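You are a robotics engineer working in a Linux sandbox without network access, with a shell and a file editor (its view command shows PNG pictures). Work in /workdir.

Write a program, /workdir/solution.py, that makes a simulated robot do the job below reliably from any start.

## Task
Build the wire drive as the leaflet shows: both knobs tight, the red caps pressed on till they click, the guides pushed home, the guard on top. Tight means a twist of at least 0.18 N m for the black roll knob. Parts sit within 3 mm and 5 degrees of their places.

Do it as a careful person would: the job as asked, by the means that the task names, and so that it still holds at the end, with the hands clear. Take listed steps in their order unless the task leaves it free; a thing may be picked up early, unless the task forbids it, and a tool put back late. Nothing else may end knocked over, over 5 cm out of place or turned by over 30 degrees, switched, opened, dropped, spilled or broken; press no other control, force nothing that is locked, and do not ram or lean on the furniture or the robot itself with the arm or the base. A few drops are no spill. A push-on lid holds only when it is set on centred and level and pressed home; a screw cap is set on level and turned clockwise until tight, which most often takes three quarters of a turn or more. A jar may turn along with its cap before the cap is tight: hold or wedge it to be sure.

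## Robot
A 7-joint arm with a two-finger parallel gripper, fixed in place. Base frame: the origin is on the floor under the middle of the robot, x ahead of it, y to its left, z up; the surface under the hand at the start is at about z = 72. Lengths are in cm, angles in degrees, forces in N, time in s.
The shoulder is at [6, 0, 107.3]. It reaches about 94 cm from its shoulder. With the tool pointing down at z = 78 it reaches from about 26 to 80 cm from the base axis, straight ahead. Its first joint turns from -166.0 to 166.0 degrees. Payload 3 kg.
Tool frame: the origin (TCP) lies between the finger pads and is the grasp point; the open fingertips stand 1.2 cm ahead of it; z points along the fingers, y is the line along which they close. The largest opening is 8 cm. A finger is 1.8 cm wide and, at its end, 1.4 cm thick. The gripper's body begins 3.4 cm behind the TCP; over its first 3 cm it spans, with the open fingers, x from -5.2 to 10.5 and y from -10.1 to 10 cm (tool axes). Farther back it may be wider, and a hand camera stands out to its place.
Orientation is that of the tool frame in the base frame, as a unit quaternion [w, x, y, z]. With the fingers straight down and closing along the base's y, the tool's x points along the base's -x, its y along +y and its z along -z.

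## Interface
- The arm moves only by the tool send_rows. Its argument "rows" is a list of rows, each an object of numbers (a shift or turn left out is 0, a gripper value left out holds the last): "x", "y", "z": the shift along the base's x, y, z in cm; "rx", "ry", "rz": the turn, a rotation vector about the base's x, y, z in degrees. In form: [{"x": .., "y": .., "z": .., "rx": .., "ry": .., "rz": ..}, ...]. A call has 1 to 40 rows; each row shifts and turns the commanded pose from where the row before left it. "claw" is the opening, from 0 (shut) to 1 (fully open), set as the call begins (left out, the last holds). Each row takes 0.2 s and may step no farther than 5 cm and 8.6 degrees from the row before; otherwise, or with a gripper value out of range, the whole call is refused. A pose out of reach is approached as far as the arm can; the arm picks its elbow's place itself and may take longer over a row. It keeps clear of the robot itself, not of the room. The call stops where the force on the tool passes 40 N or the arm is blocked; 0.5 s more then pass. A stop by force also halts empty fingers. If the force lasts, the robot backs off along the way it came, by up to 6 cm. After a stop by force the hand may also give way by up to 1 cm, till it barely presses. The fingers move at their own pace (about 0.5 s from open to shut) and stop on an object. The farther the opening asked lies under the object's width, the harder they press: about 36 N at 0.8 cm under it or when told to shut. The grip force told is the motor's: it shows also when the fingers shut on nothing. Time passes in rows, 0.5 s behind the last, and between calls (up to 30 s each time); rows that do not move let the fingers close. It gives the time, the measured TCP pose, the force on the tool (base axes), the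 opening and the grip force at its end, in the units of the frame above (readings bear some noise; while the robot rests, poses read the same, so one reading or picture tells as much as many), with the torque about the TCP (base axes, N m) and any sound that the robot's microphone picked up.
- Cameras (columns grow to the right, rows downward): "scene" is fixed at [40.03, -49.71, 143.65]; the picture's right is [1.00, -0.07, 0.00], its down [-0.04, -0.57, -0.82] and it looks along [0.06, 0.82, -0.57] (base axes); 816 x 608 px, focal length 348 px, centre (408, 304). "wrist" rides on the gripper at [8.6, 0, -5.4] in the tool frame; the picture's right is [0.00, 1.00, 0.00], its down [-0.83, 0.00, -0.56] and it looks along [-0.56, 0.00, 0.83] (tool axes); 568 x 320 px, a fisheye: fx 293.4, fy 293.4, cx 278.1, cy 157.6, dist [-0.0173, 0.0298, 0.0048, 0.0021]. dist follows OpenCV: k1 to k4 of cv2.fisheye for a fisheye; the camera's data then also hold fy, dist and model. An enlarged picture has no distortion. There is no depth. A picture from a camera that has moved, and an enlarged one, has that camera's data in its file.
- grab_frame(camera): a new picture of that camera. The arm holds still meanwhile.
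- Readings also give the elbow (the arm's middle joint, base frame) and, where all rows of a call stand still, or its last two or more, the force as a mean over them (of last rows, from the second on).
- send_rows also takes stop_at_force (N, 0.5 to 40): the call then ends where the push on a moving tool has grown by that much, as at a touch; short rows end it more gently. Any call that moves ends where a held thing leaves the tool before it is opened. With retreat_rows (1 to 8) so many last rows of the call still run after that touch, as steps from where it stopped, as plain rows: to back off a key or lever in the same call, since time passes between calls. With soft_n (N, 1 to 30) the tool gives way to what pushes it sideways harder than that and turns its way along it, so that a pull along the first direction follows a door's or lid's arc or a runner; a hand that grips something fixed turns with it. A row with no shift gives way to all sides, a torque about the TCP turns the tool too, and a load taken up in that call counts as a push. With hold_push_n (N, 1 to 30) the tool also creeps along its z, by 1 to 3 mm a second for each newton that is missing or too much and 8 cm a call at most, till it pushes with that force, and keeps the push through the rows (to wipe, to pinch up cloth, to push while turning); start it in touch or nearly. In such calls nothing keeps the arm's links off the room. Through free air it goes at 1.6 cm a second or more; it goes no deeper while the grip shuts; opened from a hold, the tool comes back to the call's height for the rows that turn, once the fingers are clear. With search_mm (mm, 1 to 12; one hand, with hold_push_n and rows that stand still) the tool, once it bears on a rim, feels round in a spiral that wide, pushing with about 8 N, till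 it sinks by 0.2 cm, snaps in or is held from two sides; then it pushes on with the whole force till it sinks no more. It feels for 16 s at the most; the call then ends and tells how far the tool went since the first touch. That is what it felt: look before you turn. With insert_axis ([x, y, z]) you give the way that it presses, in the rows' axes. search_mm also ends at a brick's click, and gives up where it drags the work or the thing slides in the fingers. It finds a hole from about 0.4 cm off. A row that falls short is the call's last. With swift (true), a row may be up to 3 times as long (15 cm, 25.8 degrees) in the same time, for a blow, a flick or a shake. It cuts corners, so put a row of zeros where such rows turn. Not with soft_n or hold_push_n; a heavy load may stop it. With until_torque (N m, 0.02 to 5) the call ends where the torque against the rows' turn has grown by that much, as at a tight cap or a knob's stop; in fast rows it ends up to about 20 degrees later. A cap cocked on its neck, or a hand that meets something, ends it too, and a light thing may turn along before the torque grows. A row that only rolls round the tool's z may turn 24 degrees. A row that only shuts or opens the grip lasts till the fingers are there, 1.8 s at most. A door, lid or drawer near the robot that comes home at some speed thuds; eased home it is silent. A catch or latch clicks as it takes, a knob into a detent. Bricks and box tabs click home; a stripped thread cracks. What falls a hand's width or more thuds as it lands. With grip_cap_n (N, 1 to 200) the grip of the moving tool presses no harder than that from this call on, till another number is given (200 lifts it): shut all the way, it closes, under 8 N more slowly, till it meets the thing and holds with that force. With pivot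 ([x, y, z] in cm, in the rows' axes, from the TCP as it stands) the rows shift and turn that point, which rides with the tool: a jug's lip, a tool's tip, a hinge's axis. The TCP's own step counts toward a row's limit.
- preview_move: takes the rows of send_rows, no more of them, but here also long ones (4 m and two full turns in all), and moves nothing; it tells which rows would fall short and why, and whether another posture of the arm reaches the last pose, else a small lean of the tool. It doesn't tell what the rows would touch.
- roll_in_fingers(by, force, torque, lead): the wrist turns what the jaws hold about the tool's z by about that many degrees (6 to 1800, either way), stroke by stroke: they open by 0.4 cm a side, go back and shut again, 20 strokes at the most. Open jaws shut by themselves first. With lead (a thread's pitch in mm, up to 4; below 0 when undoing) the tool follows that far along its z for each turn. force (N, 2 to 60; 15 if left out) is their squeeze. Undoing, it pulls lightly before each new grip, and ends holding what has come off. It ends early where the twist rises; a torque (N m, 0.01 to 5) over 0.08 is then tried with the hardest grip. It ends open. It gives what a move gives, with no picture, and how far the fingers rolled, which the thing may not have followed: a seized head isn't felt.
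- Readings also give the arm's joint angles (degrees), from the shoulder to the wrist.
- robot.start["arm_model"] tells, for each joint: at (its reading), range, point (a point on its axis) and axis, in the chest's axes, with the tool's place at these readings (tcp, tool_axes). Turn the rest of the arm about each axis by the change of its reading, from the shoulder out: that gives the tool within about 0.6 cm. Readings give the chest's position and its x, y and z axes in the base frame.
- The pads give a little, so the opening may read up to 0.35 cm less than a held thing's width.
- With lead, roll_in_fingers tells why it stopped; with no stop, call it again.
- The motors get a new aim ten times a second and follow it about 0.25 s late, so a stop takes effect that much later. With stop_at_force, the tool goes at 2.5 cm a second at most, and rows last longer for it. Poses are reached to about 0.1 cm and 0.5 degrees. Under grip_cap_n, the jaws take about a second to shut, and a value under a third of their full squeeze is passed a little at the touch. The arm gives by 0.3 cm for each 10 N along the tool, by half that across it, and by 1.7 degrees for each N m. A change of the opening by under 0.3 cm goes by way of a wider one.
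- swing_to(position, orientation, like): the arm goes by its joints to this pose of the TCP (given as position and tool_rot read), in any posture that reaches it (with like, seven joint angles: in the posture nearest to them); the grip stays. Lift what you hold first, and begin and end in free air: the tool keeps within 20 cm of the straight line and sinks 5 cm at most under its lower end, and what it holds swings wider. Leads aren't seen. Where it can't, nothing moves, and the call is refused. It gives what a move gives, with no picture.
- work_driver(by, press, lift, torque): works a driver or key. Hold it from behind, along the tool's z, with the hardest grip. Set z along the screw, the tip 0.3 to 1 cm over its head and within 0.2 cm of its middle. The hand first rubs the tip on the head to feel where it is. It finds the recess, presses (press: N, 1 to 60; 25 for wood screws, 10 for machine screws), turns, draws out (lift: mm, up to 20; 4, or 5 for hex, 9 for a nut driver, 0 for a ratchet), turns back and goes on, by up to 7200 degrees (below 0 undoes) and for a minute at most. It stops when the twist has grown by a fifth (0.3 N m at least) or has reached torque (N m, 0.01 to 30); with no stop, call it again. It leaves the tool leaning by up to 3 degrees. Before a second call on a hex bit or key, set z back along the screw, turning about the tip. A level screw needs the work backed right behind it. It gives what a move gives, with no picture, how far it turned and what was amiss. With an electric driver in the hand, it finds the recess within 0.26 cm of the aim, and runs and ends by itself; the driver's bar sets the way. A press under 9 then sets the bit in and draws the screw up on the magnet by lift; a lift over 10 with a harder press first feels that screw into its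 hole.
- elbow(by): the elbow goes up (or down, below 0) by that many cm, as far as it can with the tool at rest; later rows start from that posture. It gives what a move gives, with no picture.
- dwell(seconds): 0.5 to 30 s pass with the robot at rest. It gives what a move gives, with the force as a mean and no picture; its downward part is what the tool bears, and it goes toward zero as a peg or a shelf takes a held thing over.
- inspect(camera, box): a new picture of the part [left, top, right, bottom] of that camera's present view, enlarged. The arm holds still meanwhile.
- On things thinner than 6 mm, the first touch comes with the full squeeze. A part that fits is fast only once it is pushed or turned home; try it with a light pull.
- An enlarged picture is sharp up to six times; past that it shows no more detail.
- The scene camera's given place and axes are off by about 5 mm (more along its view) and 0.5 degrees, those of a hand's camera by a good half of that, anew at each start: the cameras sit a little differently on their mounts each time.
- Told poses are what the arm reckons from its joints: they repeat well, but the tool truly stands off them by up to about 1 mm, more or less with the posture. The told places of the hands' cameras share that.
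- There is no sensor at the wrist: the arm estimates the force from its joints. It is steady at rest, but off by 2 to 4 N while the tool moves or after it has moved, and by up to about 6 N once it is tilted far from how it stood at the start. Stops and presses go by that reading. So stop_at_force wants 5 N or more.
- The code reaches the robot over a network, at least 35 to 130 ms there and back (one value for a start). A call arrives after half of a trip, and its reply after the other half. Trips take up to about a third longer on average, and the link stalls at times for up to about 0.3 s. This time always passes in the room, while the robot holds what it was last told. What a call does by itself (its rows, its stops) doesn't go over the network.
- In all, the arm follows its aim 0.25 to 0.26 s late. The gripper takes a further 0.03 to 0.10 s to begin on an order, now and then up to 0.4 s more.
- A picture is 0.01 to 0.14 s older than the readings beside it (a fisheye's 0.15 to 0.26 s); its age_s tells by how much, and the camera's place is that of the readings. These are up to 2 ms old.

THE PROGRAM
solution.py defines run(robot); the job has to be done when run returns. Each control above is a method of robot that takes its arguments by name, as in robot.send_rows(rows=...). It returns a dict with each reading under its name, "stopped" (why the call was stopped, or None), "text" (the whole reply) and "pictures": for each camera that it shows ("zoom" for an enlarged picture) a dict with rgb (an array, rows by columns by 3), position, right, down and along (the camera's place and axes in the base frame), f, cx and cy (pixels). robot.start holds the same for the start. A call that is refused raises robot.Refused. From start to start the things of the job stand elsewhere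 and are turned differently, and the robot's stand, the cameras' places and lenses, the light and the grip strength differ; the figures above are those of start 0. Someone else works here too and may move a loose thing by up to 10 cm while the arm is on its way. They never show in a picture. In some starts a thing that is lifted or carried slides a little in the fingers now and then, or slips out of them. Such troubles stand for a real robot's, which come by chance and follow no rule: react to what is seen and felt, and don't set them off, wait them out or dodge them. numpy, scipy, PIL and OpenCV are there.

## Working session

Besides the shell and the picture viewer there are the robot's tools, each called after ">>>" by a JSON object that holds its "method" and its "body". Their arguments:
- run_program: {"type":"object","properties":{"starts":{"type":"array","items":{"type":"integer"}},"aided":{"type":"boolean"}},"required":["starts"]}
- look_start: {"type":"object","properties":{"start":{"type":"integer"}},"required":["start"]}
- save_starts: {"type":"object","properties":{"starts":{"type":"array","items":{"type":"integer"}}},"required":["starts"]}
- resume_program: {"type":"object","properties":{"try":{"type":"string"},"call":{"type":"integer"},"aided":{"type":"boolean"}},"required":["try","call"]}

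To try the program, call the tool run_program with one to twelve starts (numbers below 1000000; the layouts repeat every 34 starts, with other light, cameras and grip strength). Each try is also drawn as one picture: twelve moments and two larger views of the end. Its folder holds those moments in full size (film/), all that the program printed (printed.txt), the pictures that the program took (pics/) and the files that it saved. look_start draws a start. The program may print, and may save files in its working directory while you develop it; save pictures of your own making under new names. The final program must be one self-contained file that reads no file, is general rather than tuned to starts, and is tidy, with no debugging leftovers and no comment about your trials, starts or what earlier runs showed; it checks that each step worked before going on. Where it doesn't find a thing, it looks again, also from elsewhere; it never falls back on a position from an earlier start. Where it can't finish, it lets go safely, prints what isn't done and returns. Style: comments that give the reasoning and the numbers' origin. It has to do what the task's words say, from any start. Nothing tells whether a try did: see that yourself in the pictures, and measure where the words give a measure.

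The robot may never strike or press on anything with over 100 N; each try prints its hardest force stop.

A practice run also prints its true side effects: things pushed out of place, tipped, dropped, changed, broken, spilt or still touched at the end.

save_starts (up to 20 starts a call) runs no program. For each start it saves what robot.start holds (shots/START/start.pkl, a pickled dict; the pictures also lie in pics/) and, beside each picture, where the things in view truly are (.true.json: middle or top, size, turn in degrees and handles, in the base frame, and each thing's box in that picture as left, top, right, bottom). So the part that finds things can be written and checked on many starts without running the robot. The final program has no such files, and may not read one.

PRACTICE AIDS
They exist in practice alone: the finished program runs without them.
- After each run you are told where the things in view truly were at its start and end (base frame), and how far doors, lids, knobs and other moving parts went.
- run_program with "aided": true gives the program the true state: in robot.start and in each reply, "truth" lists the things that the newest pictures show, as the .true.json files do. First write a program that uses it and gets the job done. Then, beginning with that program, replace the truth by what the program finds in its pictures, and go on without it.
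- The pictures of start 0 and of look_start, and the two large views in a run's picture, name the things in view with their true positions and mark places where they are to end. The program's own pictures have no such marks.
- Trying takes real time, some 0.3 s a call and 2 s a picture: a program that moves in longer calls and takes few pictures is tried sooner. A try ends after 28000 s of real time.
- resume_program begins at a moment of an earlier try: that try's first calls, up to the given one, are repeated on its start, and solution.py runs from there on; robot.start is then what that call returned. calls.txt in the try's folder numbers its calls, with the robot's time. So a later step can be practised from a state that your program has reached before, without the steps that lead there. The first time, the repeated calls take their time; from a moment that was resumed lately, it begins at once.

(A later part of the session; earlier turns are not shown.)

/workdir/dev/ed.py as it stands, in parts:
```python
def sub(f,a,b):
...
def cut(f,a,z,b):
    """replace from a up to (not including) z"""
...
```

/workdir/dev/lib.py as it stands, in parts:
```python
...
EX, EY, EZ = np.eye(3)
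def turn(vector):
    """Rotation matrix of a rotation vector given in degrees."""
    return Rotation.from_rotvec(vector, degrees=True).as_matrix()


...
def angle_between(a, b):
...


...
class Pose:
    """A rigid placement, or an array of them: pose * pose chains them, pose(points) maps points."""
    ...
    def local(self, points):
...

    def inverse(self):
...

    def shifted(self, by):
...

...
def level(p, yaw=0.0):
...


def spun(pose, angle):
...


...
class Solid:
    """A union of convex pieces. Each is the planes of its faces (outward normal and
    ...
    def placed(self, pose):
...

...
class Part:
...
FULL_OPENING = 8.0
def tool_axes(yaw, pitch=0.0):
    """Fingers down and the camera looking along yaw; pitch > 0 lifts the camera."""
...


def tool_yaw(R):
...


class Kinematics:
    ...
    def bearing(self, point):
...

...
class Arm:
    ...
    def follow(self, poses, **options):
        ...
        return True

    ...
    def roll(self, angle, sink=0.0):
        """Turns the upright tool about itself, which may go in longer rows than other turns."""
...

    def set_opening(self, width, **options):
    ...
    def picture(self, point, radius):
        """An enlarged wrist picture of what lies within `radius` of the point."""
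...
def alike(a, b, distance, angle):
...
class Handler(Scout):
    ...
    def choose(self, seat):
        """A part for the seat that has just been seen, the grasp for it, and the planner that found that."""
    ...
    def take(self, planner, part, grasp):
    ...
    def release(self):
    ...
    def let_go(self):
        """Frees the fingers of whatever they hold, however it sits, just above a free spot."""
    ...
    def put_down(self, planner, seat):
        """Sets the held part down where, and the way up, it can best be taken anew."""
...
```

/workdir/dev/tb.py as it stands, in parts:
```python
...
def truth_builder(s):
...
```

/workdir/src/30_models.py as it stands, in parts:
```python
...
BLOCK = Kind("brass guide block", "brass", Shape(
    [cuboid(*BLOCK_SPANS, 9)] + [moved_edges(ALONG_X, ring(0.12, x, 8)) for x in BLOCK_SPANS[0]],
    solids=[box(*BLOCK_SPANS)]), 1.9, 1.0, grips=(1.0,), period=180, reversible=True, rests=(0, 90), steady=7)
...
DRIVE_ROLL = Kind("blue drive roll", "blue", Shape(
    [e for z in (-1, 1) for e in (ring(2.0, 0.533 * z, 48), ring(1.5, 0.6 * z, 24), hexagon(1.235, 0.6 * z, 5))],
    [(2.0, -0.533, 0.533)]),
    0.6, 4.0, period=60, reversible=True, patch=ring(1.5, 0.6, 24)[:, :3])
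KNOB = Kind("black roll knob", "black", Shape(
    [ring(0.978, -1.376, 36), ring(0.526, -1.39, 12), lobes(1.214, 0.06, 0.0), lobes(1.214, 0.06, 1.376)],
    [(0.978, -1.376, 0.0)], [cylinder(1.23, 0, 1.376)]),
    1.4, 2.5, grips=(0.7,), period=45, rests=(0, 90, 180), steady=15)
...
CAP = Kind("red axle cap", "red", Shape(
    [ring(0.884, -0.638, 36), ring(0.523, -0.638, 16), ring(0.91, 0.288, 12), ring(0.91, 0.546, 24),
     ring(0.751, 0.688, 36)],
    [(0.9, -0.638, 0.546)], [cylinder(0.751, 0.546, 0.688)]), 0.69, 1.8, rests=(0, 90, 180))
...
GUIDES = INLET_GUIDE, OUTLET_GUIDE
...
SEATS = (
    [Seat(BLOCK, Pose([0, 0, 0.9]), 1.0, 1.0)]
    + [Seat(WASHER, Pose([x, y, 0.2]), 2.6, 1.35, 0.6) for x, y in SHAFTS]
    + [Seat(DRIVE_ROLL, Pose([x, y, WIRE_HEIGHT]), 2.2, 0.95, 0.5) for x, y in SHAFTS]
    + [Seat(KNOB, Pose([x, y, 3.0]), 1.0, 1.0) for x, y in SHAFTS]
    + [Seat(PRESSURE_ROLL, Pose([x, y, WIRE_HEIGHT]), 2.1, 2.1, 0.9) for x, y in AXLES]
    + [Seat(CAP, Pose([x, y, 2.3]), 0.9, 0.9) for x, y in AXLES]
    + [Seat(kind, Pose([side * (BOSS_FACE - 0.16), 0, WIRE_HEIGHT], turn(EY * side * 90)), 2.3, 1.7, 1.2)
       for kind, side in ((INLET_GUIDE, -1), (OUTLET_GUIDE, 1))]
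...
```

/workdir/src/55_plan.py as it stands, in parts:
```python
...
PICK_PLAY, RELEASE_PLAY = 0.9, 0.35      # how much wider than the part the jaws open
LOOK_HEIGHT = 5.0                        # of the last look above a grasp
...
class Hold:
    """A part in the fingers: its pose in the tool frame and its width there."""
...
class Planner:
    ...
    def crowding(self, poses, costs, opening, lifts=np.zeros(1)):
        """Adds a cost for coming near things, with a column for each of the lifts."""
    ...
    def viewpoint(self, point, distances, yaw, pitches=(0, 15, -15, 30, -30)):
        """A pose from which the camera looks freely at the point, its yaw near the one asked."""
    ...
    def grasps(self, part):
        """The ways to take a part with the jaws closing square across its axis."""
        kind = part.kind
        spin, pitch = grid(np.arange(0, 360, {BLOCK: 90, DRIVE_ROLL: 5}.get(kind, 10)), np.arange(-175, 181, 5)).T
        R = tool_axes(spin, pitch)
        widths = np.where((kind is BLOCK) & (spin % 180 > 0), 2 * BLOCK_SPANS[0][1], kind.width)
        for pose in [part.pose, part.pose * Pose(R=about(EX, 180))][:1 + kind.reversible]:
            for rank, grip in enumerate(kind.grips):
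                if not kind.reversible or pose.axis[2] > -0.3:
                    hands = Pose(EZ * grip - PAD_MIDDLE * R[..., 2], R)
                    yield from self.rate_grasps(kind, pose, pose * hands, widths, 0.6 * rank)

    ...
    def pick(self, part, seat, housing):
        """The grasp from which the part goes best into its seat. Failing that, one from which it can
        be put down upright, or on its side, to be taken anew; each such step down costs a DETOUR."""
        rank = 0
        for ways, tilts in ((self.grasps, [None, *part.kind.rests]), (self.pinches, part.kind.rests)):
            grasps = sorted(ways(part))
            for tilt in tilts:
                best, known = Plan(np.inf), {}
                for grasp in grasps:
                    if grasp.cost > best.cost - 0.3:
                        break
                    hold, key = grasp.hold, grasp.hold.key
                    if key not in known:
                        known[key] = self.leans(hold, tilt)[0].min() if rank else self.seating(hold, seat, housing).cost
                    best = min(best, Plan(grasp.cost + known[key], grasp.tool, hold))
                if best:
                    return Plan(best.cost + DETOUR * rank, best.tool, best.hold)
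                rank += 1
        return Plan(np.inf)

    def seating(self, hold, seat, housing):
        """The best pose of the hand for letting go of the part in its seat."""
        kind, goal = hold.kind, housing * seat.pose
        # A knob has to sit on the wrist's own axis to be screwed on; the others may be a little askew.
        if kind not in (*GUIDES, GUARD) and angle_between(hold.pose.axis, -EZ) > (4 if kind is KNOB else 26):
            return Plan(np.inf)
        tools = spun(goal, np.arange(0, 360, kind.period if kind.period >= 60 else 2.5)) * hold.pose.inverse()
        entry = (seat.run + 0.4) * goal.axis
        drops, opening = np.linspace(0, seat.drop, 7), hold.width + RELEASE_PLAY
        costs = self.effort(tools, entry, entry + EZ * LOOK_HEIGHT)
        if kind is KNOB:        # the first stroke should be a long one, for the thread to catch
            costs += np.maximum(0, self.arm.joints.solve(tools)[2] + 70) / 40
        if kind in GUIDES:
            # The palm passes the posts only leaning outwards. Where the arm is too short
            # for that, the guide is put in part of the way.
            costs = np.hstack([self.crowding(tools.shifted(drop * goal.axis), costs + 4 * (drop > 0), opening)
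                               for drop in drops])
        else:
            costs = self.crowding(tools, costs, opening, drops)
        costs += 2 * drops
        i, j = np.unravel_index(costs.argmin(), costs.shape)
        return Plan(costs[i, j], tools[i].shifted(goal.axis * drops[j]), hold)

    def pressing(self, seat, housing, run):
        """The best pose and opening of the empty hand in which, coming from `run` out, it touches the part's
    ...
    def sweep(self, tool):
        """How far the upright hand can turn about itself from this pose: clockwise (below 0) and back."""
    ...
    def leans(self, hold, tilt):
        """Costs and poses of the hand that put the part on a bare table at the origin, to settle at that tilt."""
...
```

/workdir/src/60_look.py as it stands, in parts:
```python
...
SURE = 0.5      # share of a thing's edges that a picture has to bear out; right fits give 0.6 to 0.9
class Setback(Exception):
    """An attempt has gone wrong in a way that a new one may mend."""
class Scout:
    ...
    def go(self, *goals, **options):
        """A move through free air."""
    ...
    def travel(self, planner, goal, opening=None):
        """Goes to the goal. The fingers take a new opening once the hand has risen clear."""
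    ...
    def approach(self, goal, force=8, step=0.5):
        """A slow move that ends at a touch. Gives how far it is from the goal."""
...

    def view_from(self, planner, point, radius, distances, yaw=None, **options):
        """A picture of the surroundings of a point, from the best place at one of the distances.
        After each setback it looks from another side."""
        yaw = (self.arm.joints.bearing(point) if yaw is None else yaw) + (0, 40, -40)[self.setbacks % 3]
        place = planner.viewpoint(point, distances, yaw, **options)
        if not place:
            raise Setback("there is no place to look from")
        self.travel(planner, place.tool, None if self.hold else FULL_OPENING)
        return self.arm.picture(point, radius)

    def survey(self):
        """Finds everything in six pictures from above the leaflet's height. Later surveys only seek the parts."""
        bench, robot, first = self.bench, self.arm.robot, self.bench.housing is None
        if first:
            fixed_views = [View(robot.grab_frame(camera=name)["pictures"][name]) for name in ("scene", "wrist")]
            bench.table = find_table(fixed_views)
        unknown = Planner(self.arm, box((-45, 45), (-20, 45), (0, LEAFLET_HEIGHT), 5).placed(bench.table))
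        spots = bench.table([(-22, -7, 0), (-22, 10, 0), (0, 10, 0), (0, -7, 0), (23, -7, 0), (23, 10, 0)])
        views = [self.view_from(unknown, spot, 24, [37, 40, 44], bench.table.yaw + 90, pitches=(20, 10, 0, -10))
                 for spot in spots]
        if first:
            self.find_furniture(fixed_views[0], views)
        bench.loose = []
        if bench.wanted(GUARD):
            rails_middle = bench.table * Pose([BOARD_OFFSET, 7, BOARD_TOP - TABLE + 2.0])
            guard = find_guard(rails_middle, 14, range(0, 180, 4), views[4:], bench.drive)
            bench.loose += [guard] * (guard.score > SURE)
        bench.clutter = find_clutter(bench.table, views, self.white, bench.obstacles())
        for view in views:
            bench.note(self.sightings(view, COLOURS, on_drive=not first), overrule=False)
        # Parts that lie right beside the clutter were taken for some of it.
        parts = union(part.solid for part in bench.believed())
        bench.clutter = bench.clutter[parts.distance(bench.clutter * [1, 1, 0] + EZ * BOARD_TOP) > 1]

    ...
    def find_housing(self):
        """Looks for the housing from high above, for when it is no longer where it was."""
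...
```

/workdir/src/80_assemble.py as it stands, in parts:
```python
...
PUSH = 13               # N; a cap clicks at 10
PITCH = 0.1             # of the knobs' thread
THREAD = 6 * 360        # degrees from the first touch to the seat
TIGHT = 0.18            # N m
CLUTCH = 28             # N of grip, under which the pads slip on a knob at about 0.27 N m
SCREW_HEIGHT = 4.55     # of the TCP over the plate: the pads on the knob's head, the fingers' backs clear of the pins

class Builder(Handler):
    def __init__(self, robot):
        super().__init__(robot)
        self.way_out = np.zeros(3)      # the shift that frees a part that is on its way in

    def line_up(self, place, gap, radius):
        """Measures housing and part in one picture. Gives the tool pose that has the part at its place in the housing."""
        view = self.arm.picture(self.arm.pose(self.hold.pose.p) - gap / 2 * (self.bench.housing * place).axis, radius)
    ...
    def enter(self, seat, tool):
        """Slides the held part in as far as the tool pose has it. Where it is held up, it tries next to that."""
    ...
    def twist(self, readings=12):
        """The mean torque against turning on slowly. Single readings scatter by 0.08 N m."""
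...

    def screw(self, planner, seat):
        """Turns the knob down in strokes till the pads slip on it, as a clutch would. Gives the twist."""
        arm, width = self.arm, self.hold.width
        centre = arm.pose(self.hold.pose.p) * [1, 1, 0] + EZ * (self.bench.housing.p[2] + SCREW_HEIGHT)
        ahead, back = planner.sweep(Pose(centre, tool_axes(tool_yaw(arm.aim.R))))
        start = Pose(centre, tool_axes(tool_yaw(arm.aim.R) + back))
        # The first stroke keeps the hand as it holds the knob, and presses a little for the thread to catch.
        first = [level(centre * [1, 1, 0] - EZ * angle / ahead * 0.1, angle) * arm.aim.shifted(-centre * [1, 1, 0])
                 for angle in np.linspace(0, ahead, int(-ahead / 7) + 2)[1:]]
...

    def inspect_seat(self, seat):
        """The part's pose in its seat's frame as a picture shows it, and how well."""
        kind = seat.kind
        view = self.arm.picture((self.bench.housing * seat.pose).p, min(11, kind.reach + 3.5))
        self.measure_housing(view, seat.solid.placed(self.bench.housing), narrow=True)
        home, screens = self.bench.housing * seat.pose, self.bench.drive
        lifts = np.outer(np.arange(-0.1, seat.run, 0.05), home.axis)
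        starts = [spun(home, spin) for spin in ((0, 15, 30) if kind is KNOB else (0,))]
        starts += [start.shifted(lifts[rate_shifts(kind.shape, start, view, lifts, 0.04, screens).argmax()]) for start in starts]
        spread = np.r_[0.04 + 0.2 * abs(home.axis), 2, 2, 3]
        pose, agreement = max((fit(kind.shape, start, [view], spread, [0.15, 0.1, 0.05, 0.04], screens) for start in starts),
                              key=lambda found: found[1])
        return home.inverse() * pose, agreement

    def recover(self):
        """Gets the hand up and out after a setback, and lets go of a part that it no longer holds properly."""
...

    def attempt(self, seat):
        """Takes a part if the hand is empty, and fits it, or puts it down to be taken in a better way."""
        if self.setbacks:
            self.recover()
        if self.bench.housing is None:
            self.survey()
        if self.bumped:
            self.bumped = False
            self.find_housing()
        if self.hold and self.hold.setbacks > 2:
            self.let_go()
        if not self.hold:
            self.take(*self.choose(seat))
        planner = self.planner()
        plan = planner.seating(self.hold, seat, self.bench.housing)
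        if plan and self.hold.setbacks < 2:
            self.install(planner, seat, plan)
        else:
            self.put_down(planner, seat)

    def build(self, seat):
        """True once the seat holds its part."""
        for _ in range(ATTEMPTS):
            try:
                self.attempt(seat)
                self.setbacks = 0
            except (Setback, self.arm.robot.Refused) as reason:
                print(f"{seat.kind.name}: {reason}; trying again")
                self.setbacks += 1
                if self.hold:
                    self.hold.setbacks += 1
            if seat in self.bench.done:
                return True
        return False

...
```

View /workdir/v/g.jpg

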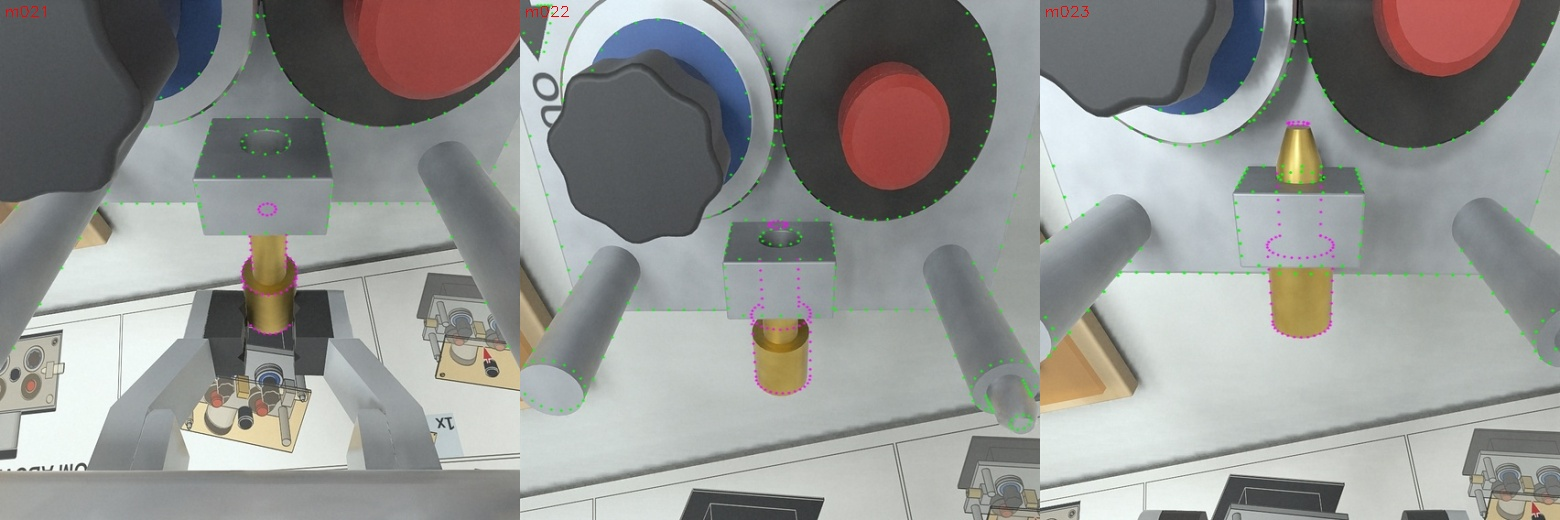

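```bash
cd /workdir
cat > /tmp/e.py <<'E'
from ed import *
sub('src/30_models.py','turn(EY * side * 90)), 2.3, 1.7, 1.2)','turn(EY * side * 90)), 2.3, 1.7, 1.26)')
sub('src/55_plan.py','''                        known[key] = self.leans(hold, tilt)[0].min() if rank else self.seating(hold, seat, housing).cost
''','''                        known[key] = self.leans(hold, tilt)[0].min() if rank else self.seating(hold, seat, housing, 0.1).cost
''')
sub('src/55_plan.py','''    def seating(self, hold, seat, housing):
        """The best pose of the hand for letting go of the part in its seat."""
''','''    def seating(self, hold, seat, housing, doubt=0.0):
        """The best pose of the hand for letting go of the part in its seat. It leaves room for that doubt about the hold."""
''')
sub('src/55_plan.py','''        entry = (seat.run + 0.4) * goal.axis
        drops, opening = np.linspace(0, seat.drop, 7), hold.width + RELEASE_PLAY
''','''        entry = (seat.run + 0.4 + doubt) * goal.axis
        drops, opening = np.linspace(0, seat.drop, 7), hold.width + RELEASE_PLAY
''')
sub('src/55_plan.py','''            costs = np.hstack([self.crowding(tools.shifted(drop * goal.axis), costs + 4 * (drop > 0), opening)
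                               for drop in drops])
''','''            costs = np.hstack([self.crowding(tools.shifted((drop - doubt) * goal.axis), costs + 4 * drop ** 0.5, opening)
                               for drop in drops])
''')
sub('src/55_plan.py','''np.arange(0, 360, {BLOCK: 90, DRIVE_ROLL: 5}.get(kind, 10)), np.arange(-175, 181, 5)).T''','''np.arange(0, 360, {BLOCK: 90, DRIVE_ROLL: 5}.get(kind, 10)), pitches).T''')
sub('src/55_plan.py','''        kind = part.kind
        spin, pitch =''','''        kind = part.kind
        pitches = np.arange(-175, 181, 2.5 if kind in GUIDES else 5)
        spin, pitch =''')
cut('src/60_look.py','    def view_from','    def survey','''    def face(self, planner, point, distances, yaw=None, **options):
        """Takes the camera to the best place at one of the distances from a point: after each setback, to another side."""
        yaw = (self.arm.joints.bearing(point) if yaw is None else yaw) + (0, 40, -40)[self.setbacks % 3]
        place = planner.viewpoint(point, distances, yaw, **options)
        if not place:
            raise Setback("there is no place to look from")
        self.travel(planner, place.tool, None if self.hold else FULL_OPENING)

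    def view_from(self, planner, point, radius, *where, **options):
        self.face(planner, point, *where, **options)
        return self.arm.picture(point, radius)

''')
sub('src/80_assemble.py','''that is on its way in
''','''that is on its way in
        self.placed = None              # a part that has been let go in its seat, till it is seen to be home
        self.fast = False               # whether the hand has felt that part to be home, clicked or tight
''')
cut('src/80_assemble.py','    def screw','    def inspect_seat','''    def start_thread(self, planner):
        """The first stroke on a knob keeps the hand as it holds it, and presses a little for the thread to catch."""
        arm = self.arm
        centre = arm.pose(self.hold.pose.p)
        ahead = planner.sweep(self.over_knob(centre))[0]
        arm.follow([level(centre - EZ * 0.1 * angle / ahead, angle) * arm.aim.shifted(-centre)
                    for angle in np.linspace(0, ahead, int(-ahead / 7) + 2)[1:]])
        return centre, -ahead

    def over_knob(self, centre):
        return Pose([*centre[:2], self.bench.housing.p[2] + SCREW_HEIGHT], tool_axes(tool_yaw(self.arm.aim.R)))

    def screw(self, planner, centre, turned):
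        """Turns the knob on in strokes till the pads slip on it, as a clutch would. True if they did."""
        arm, width = self.arm, KNOB.width
        arm.set_opening(width + 0.5)
        self.go(self.over_knob(centre))
        ahead, back = planner.sweep(arm.aim)
        start = spun(self.over_knob(centre), -back)
        stroke, rewind, free, tight = back - ahead, back, None, 0
        # The twist is felt early on, for the joint's own friction, and again once the knob can be down.
        while turned < 2 * THREAD and tight < 2:
            arm.roll(rewind)
            self.go(start)
            if abs(arm.set_opening(0, grip_cap_n=CLUTCH) - width) > 0.3:
                break
            turned, rewind = turned + stroke, stroke
            feel = free is None or turned > THREAD + 60
            arm.roll(feel * 72 - stroke, PITCH * stroke / 360 * (turned < THREAD))
            if free is None:
                free = min(self.twist(), MOST_FRICTION)
            elif feel:
                tight = tight + 1 if self.twist() - free > 0.55 * TIGHT else 0
            arm.set_opening(width + 0.5)
            self.go(self.over_knob(centre))
        arm.set_opening(width + 0.5, grip_cap_n=200)
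        return tight == 2

    def install(self, planner, seat, plan):
        """Brings the held part into its seat and lets go of it there."""
        arm, kind = self.arm, seat.kind
        place = self.bench.housing.inverse() * plan.part
        left = seat.pose.local(place.p)[2]
        out = plan.part.axis * (seat.run + 0.4 - left)
        self.travel(planner, plan.tool.shifted(out + EZ * LOOK_HEIGHT))
        tool = self.line_up(place, 6, max(9, kind.reach + 1))
        if not alike(tool, plan.tool, 1.2, 6):
            raise Setback("it has shifted in the fingers")
        self.go(tool.shifted(out + EZ * 1.5))
        self.go(tool.shifted(out), step=0.75, settle=1)
        tool = self.line_up(place, 2, min(11, kind.reach + 3.5))
        self.way_out, arm.heard = out, ""
        self.enter(seat, tool)
        if kind in GUIDES and left < 0.1:
            self.approach(arm.aim.shifted(-0.8 * plan.part.axis), force=PUSH, step=0.1)
        self.way_out, self.fast = np.zeros(3), False
        self.placed = Part(kind, arm.pose * self.hold.pose)
        self.bench.loose.append(self.placed)
        if kind is KNOB:
            begun = self.start_thread(planner)
            self.hold = None        # the stud has it now
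            self.fast = self.screw(planner, *begun)
        else:
            self.release()
        self.withdraw()

    def withdraw(self, **options):
        self.go(self.arm.aim.shifted(EZ * 2), step=1.0)
        self.go(self.arm.aim.shifted(EZ * 4), settle=1, **options)

    def secure(self, seat):
        """Looks whether the placed part is home. If not, it presses or tightens it and looks again."""
        bench, kind, part = self.bench, seat.kind, self.placed
        for tries in range(3):
            pose, agreement = self.inspect_seat(seat)
            seen, proud = agreement > 0.45, pose.p[2]
            flush = agreement > 0.6 and proud < 0.15 and angle_between(pose.axis, EZ) < 3.5
            home = self.fast and seen and proud < 0.28 or flush and kind not in (KNOB, CAP)
            if agreement > SURE:
                part.pose = bench.housing * seat.pose * pose
            # A knob that stands 0.5 cm proud has not caught its thread.
            if home or tries == 2 or kind is KNOB and not (seen and proud < 0.5):
                break
            self.fast = self.tighten(seat, proud) if kind is KNOB else self.press(seat)
        self.placed = None
        if not home:
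            raise Setback("it is not home")
        bench.loose = [other for other in bench.loose if other is not part]
        bench.done.append(seat)

    def tighten(self, seat, proud):
        """Goes back to a knob that is on its thread."""
        centre = (self.bench.housing * seat.pose).p
        tool = Pose(self.over_knob(centre).p, self.planner(self.placed).pressing(seat, self.bench.housing, 2)[0].tool.R)
        self.travel(self.planner(), tool.shifted(EZ * 3), KNOB.width + PICK_PLAY)
        if self.approach(tool) > 0.3:
            raise Setback("the fingers met something")
        tight = self.screw(self.planner(self.placed), centre, THREAD - 360 * proud / PITCH)
        self.withdraw()
        return tight

    def press(self, seat):
        """Presses the placed part home with the fingertips. True if they felt it there, and a cap has clicked."""
        arm, home = self.arm, self.bench.housing * seat.pose
        left = max(0.0, home.local(self.placed.pose.p)[2])
        plan, opening = self.planner(self.placed).pressing(seat, self.bench.housing, left + 0.6)
        if not plan:
            return False
        # A guide that is only part of the way in droops, and jams unless the push begins by lifting its head.
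        sag, give = (0.5 * left, 0.03) if seat.kind in GUIDES else (0.0, 0.06)
        clear = plan.tool.shifted(home.axis * (left + 0.6) - EZ * sag)
        self.travel(self.planner(), clear.shifted(EZ * LOOK_HEIGHT), opening)
        self.approach(clear, step=1.0)
        if sag > 0.15:
            self.approach(clear.shifted(home.axis * -0.5), PUSH, step=0.25)
            self.approach(plan.tool.shifted(home.axis * 0.6 * left), PUSH, step=0.15)
        for force in (PUSH, 1.5 * PUSH, 2 * PUSH):
            self.approach(plan.tool.shifted(-home.axis * give * force), force, step=0.1)
            proud = (arm.pose.p - plan.tool.p) @ home.axis
            fast = abs(proud) < 0.25 and (seat.kind is not CAP or "snap" in arm.heard or force == 2 * PUSH)
            if fast or proud < -0.25:
                break
        self.go(plan.tool.shifted(home.axis * (max(proud, 0) + 0.5)), step=0.5)
        self.withdraw(claw=0.6)
        return fast

''')
sub('src/80_assemble.py','''SCREW_HEIGHT =''','''MOST_FRICTION = 0.1     # N m that the wrist reads while a knob runs freely
SCREW_HEIGHT =''')
cut('src/80_assemble.py','    def attempt','    def build','''    def attempt(self, seat):
        """Takes a part if the hand is empty, and fits it, or puts it down to be taken in a better way."""
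        if self.setbacks:
            self.recover()
        if self.bench.housing is None:
            self.survey()
        if self.bumped:
            self.bumped = False
            self.find_housing()
        if self.placed:
            self.face(self.planner(), (self.bench.housing * seat.pose).p, [17, 21, 26])
        else:
            if self.hold and self.hold.setbacks > 2:
                self.let_go()
            if not self.hold:
                self.take(*self.choose(seat))
            planner = self.planner()
            plan = planner.seating(self.hold, seat, self.bench.housing)
            if not plan or self.hold.setbacks > 1:
                return self.put_down(planner, seat)
            self.install(planner, seat, plan)
        return self.secure(seat)

''')
E
PYTHONPATH=/workdir/dev python3 /tmp/e.py; dev/build.sh dev/aid.py; grep -h "twist" runs/021_*/printed.txt | awk '{print $4}' | tr '\n' ' '; echo; grep -h "twist" runs/020_*/printed.txt | awk '{print $4}' | tr '\n' ' '; echo; export OMP_NUM_THREADS=1 OPENBLAS_NUM_THREADS=1; cd dev; cat > tg3.py <<'E'
from tb import *
for s in map(int,sys.argv[1:]):
    b=truth_builder(s); B=b.bench; B.leaflet=Solid(); B.loose=[]
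    for k in (11,12):
        B.done=SEATS[:k]; seat=SEATS[k]; res=[]
        for yaw in (0,90,180,270):
            part=Part(seat.kind,B.table*Pose([-20,0,1.95],turn(EZ*yaw)@turn(EY*90))); t=time.time(); pl=b.planner(); g=pl.pick(part,seat,B.housing)
            if g.cost<30:
                p=pl.seating(g.hold,seat,B.housing); ok=0
                for i in range(10):
                    r=np.random.RandomState(i); h=Hold(seat.kind,Pose(g.hold.pose.p+r.randn(3)*[.06,0,.06],turn(EY*(r.randn()*.7+.7))@g.hold.pose.R),1.5); ok+=bool(pl.seating(h,seat,B.housing))
                res.append(f'{g.cost:.1f} {g.hold.pose.p[[0,2]].round(1)} {angle_between(g.hold.pose.axis,-EZ):.0f} left {(B.housing*seat.pose).local(p.part.p)[2]:.2f} ok{ok}')
        print(s,k,sorted(res)[:2],round(time.time()-t,1))
E
python3 tg3.py 1 9 13 15 16 24 26
```

```text
0.138 0.31 0.277 0.103 0.12 0.088 0.087 0.297 0.236 0.11 0.33 0.231 0.082 0.255 0.308 -0.048 0.239 0.238 -0.087 -0.068 0.238 0.194 0.123 0.402 0.331 0.091 0.403 0.456 
0.175 0.457 0.449 0.164 0.506 0.544 -0.016 0.222 0.187 0.076 0.375 0.329 0.09 0.409 0.432 -0.015 0.225 0.256 -0.015 0.21 0.286 
1 11 ['10.3 [-1.6  1.3] 83 left 0.00 ok10', '2.3 [-1.6  1.3] 75 left 0.00 ok10'] 0.5
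1 12 ['1.9 [2.3 1.1] 83 left 0.00 ok10', '10.6 [1.6 1.3] 83 left 0.00 ok10'] 0.5
9 11 ['2.1 [-1.6  1.3] 75 left 0.00 ok10', '3.7 [-2.3  0.9] 88 left 0.00 ok10'] 1.6
9 12 ['10.0 [2.4 0.8] 97 left 0.84 ok10', '10.6 [2.4 0.8] 97 left 0.84 ok10'] 2.5
13 11 ['3.0 [-1.6  1.2] 78 left 0.00 ok10', '4.1 [1.7 2.1] 58 left 0.00 ok10'] 0.8
13 12 ['2.0 [2.2 1.2] 80 left 0.00 ok10', '3.1 [1.6 1.2] 78 left 0.00 ok10'] 0.9
15 11 ['10.1 [1.8 1.1] 90 left 0.63 ok10', '4.1 [2.3 1.2] 88 left 0.00 ok10'] 0.7
15 12 ['2.9 [-1.6  1.3] 75 left 0.00 ok10', '4.1 [1.7 2.1] 58 left 0.00 ok10'] 1.0
16 11 ['2.1 [-2.3  1.1] 83 left 0.00 ok10', '2.5 [1.6 1.3] 75 left 0.00 ok10'] 0.5
16 12 ['1.8 [2.3 1.1] 83 left 0.00 ok10', '1.9 [2.3 1.1] 83 left 0.00 ok10'] 0.5
24 11 ['3.3 [2.2 1.2] 80 left 0.00 ok10', '4.0 [-1.5  1.5] 78 left 0.00 ok10'] 1.5
24 12 ['1.9 [2.3 1.1] 83 left 0.00 ok10', '4.6 [-1.6  1.3] 78 left 0.00 ok10'] 1.8
26 11 ['2.3 [2.2 1.2] 80 left 0.00 ok10', '6.1 [2.3 1.2] 88 left 0.00 ok10'] 0.4
26 12 ['12.5 [2.3 1.3] 85 left 0.00 ok10', '5.8 [-2.3  1.2] 88 left 0.00 ok10'] 0.4
```

```bash
cd /workdir; wc -l src/*.py; cat dev/build.sh
```

```text
    11 src/00_head.py
   242 src/10_geometry.py
    96 src/20_view.py
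    85 src/25_fit.py
   220 src/30_models.py
   234 src/35_find.py
    99 src/40_survey.py
   184 src/50_arm.py
   370 src/55_plan.py
   205 src/60_look.py
   119 src/70_build.py
   272 src/80_assemble.py
    12 src/90_run.py
  2149 total
#!/bin/bash
cd /workdir; cat src/*.py "$@" > solution.py; cat src/*.py > dev/lib.py; python3 -c "import ast;ast.parse(open('solution.py').read())"
```

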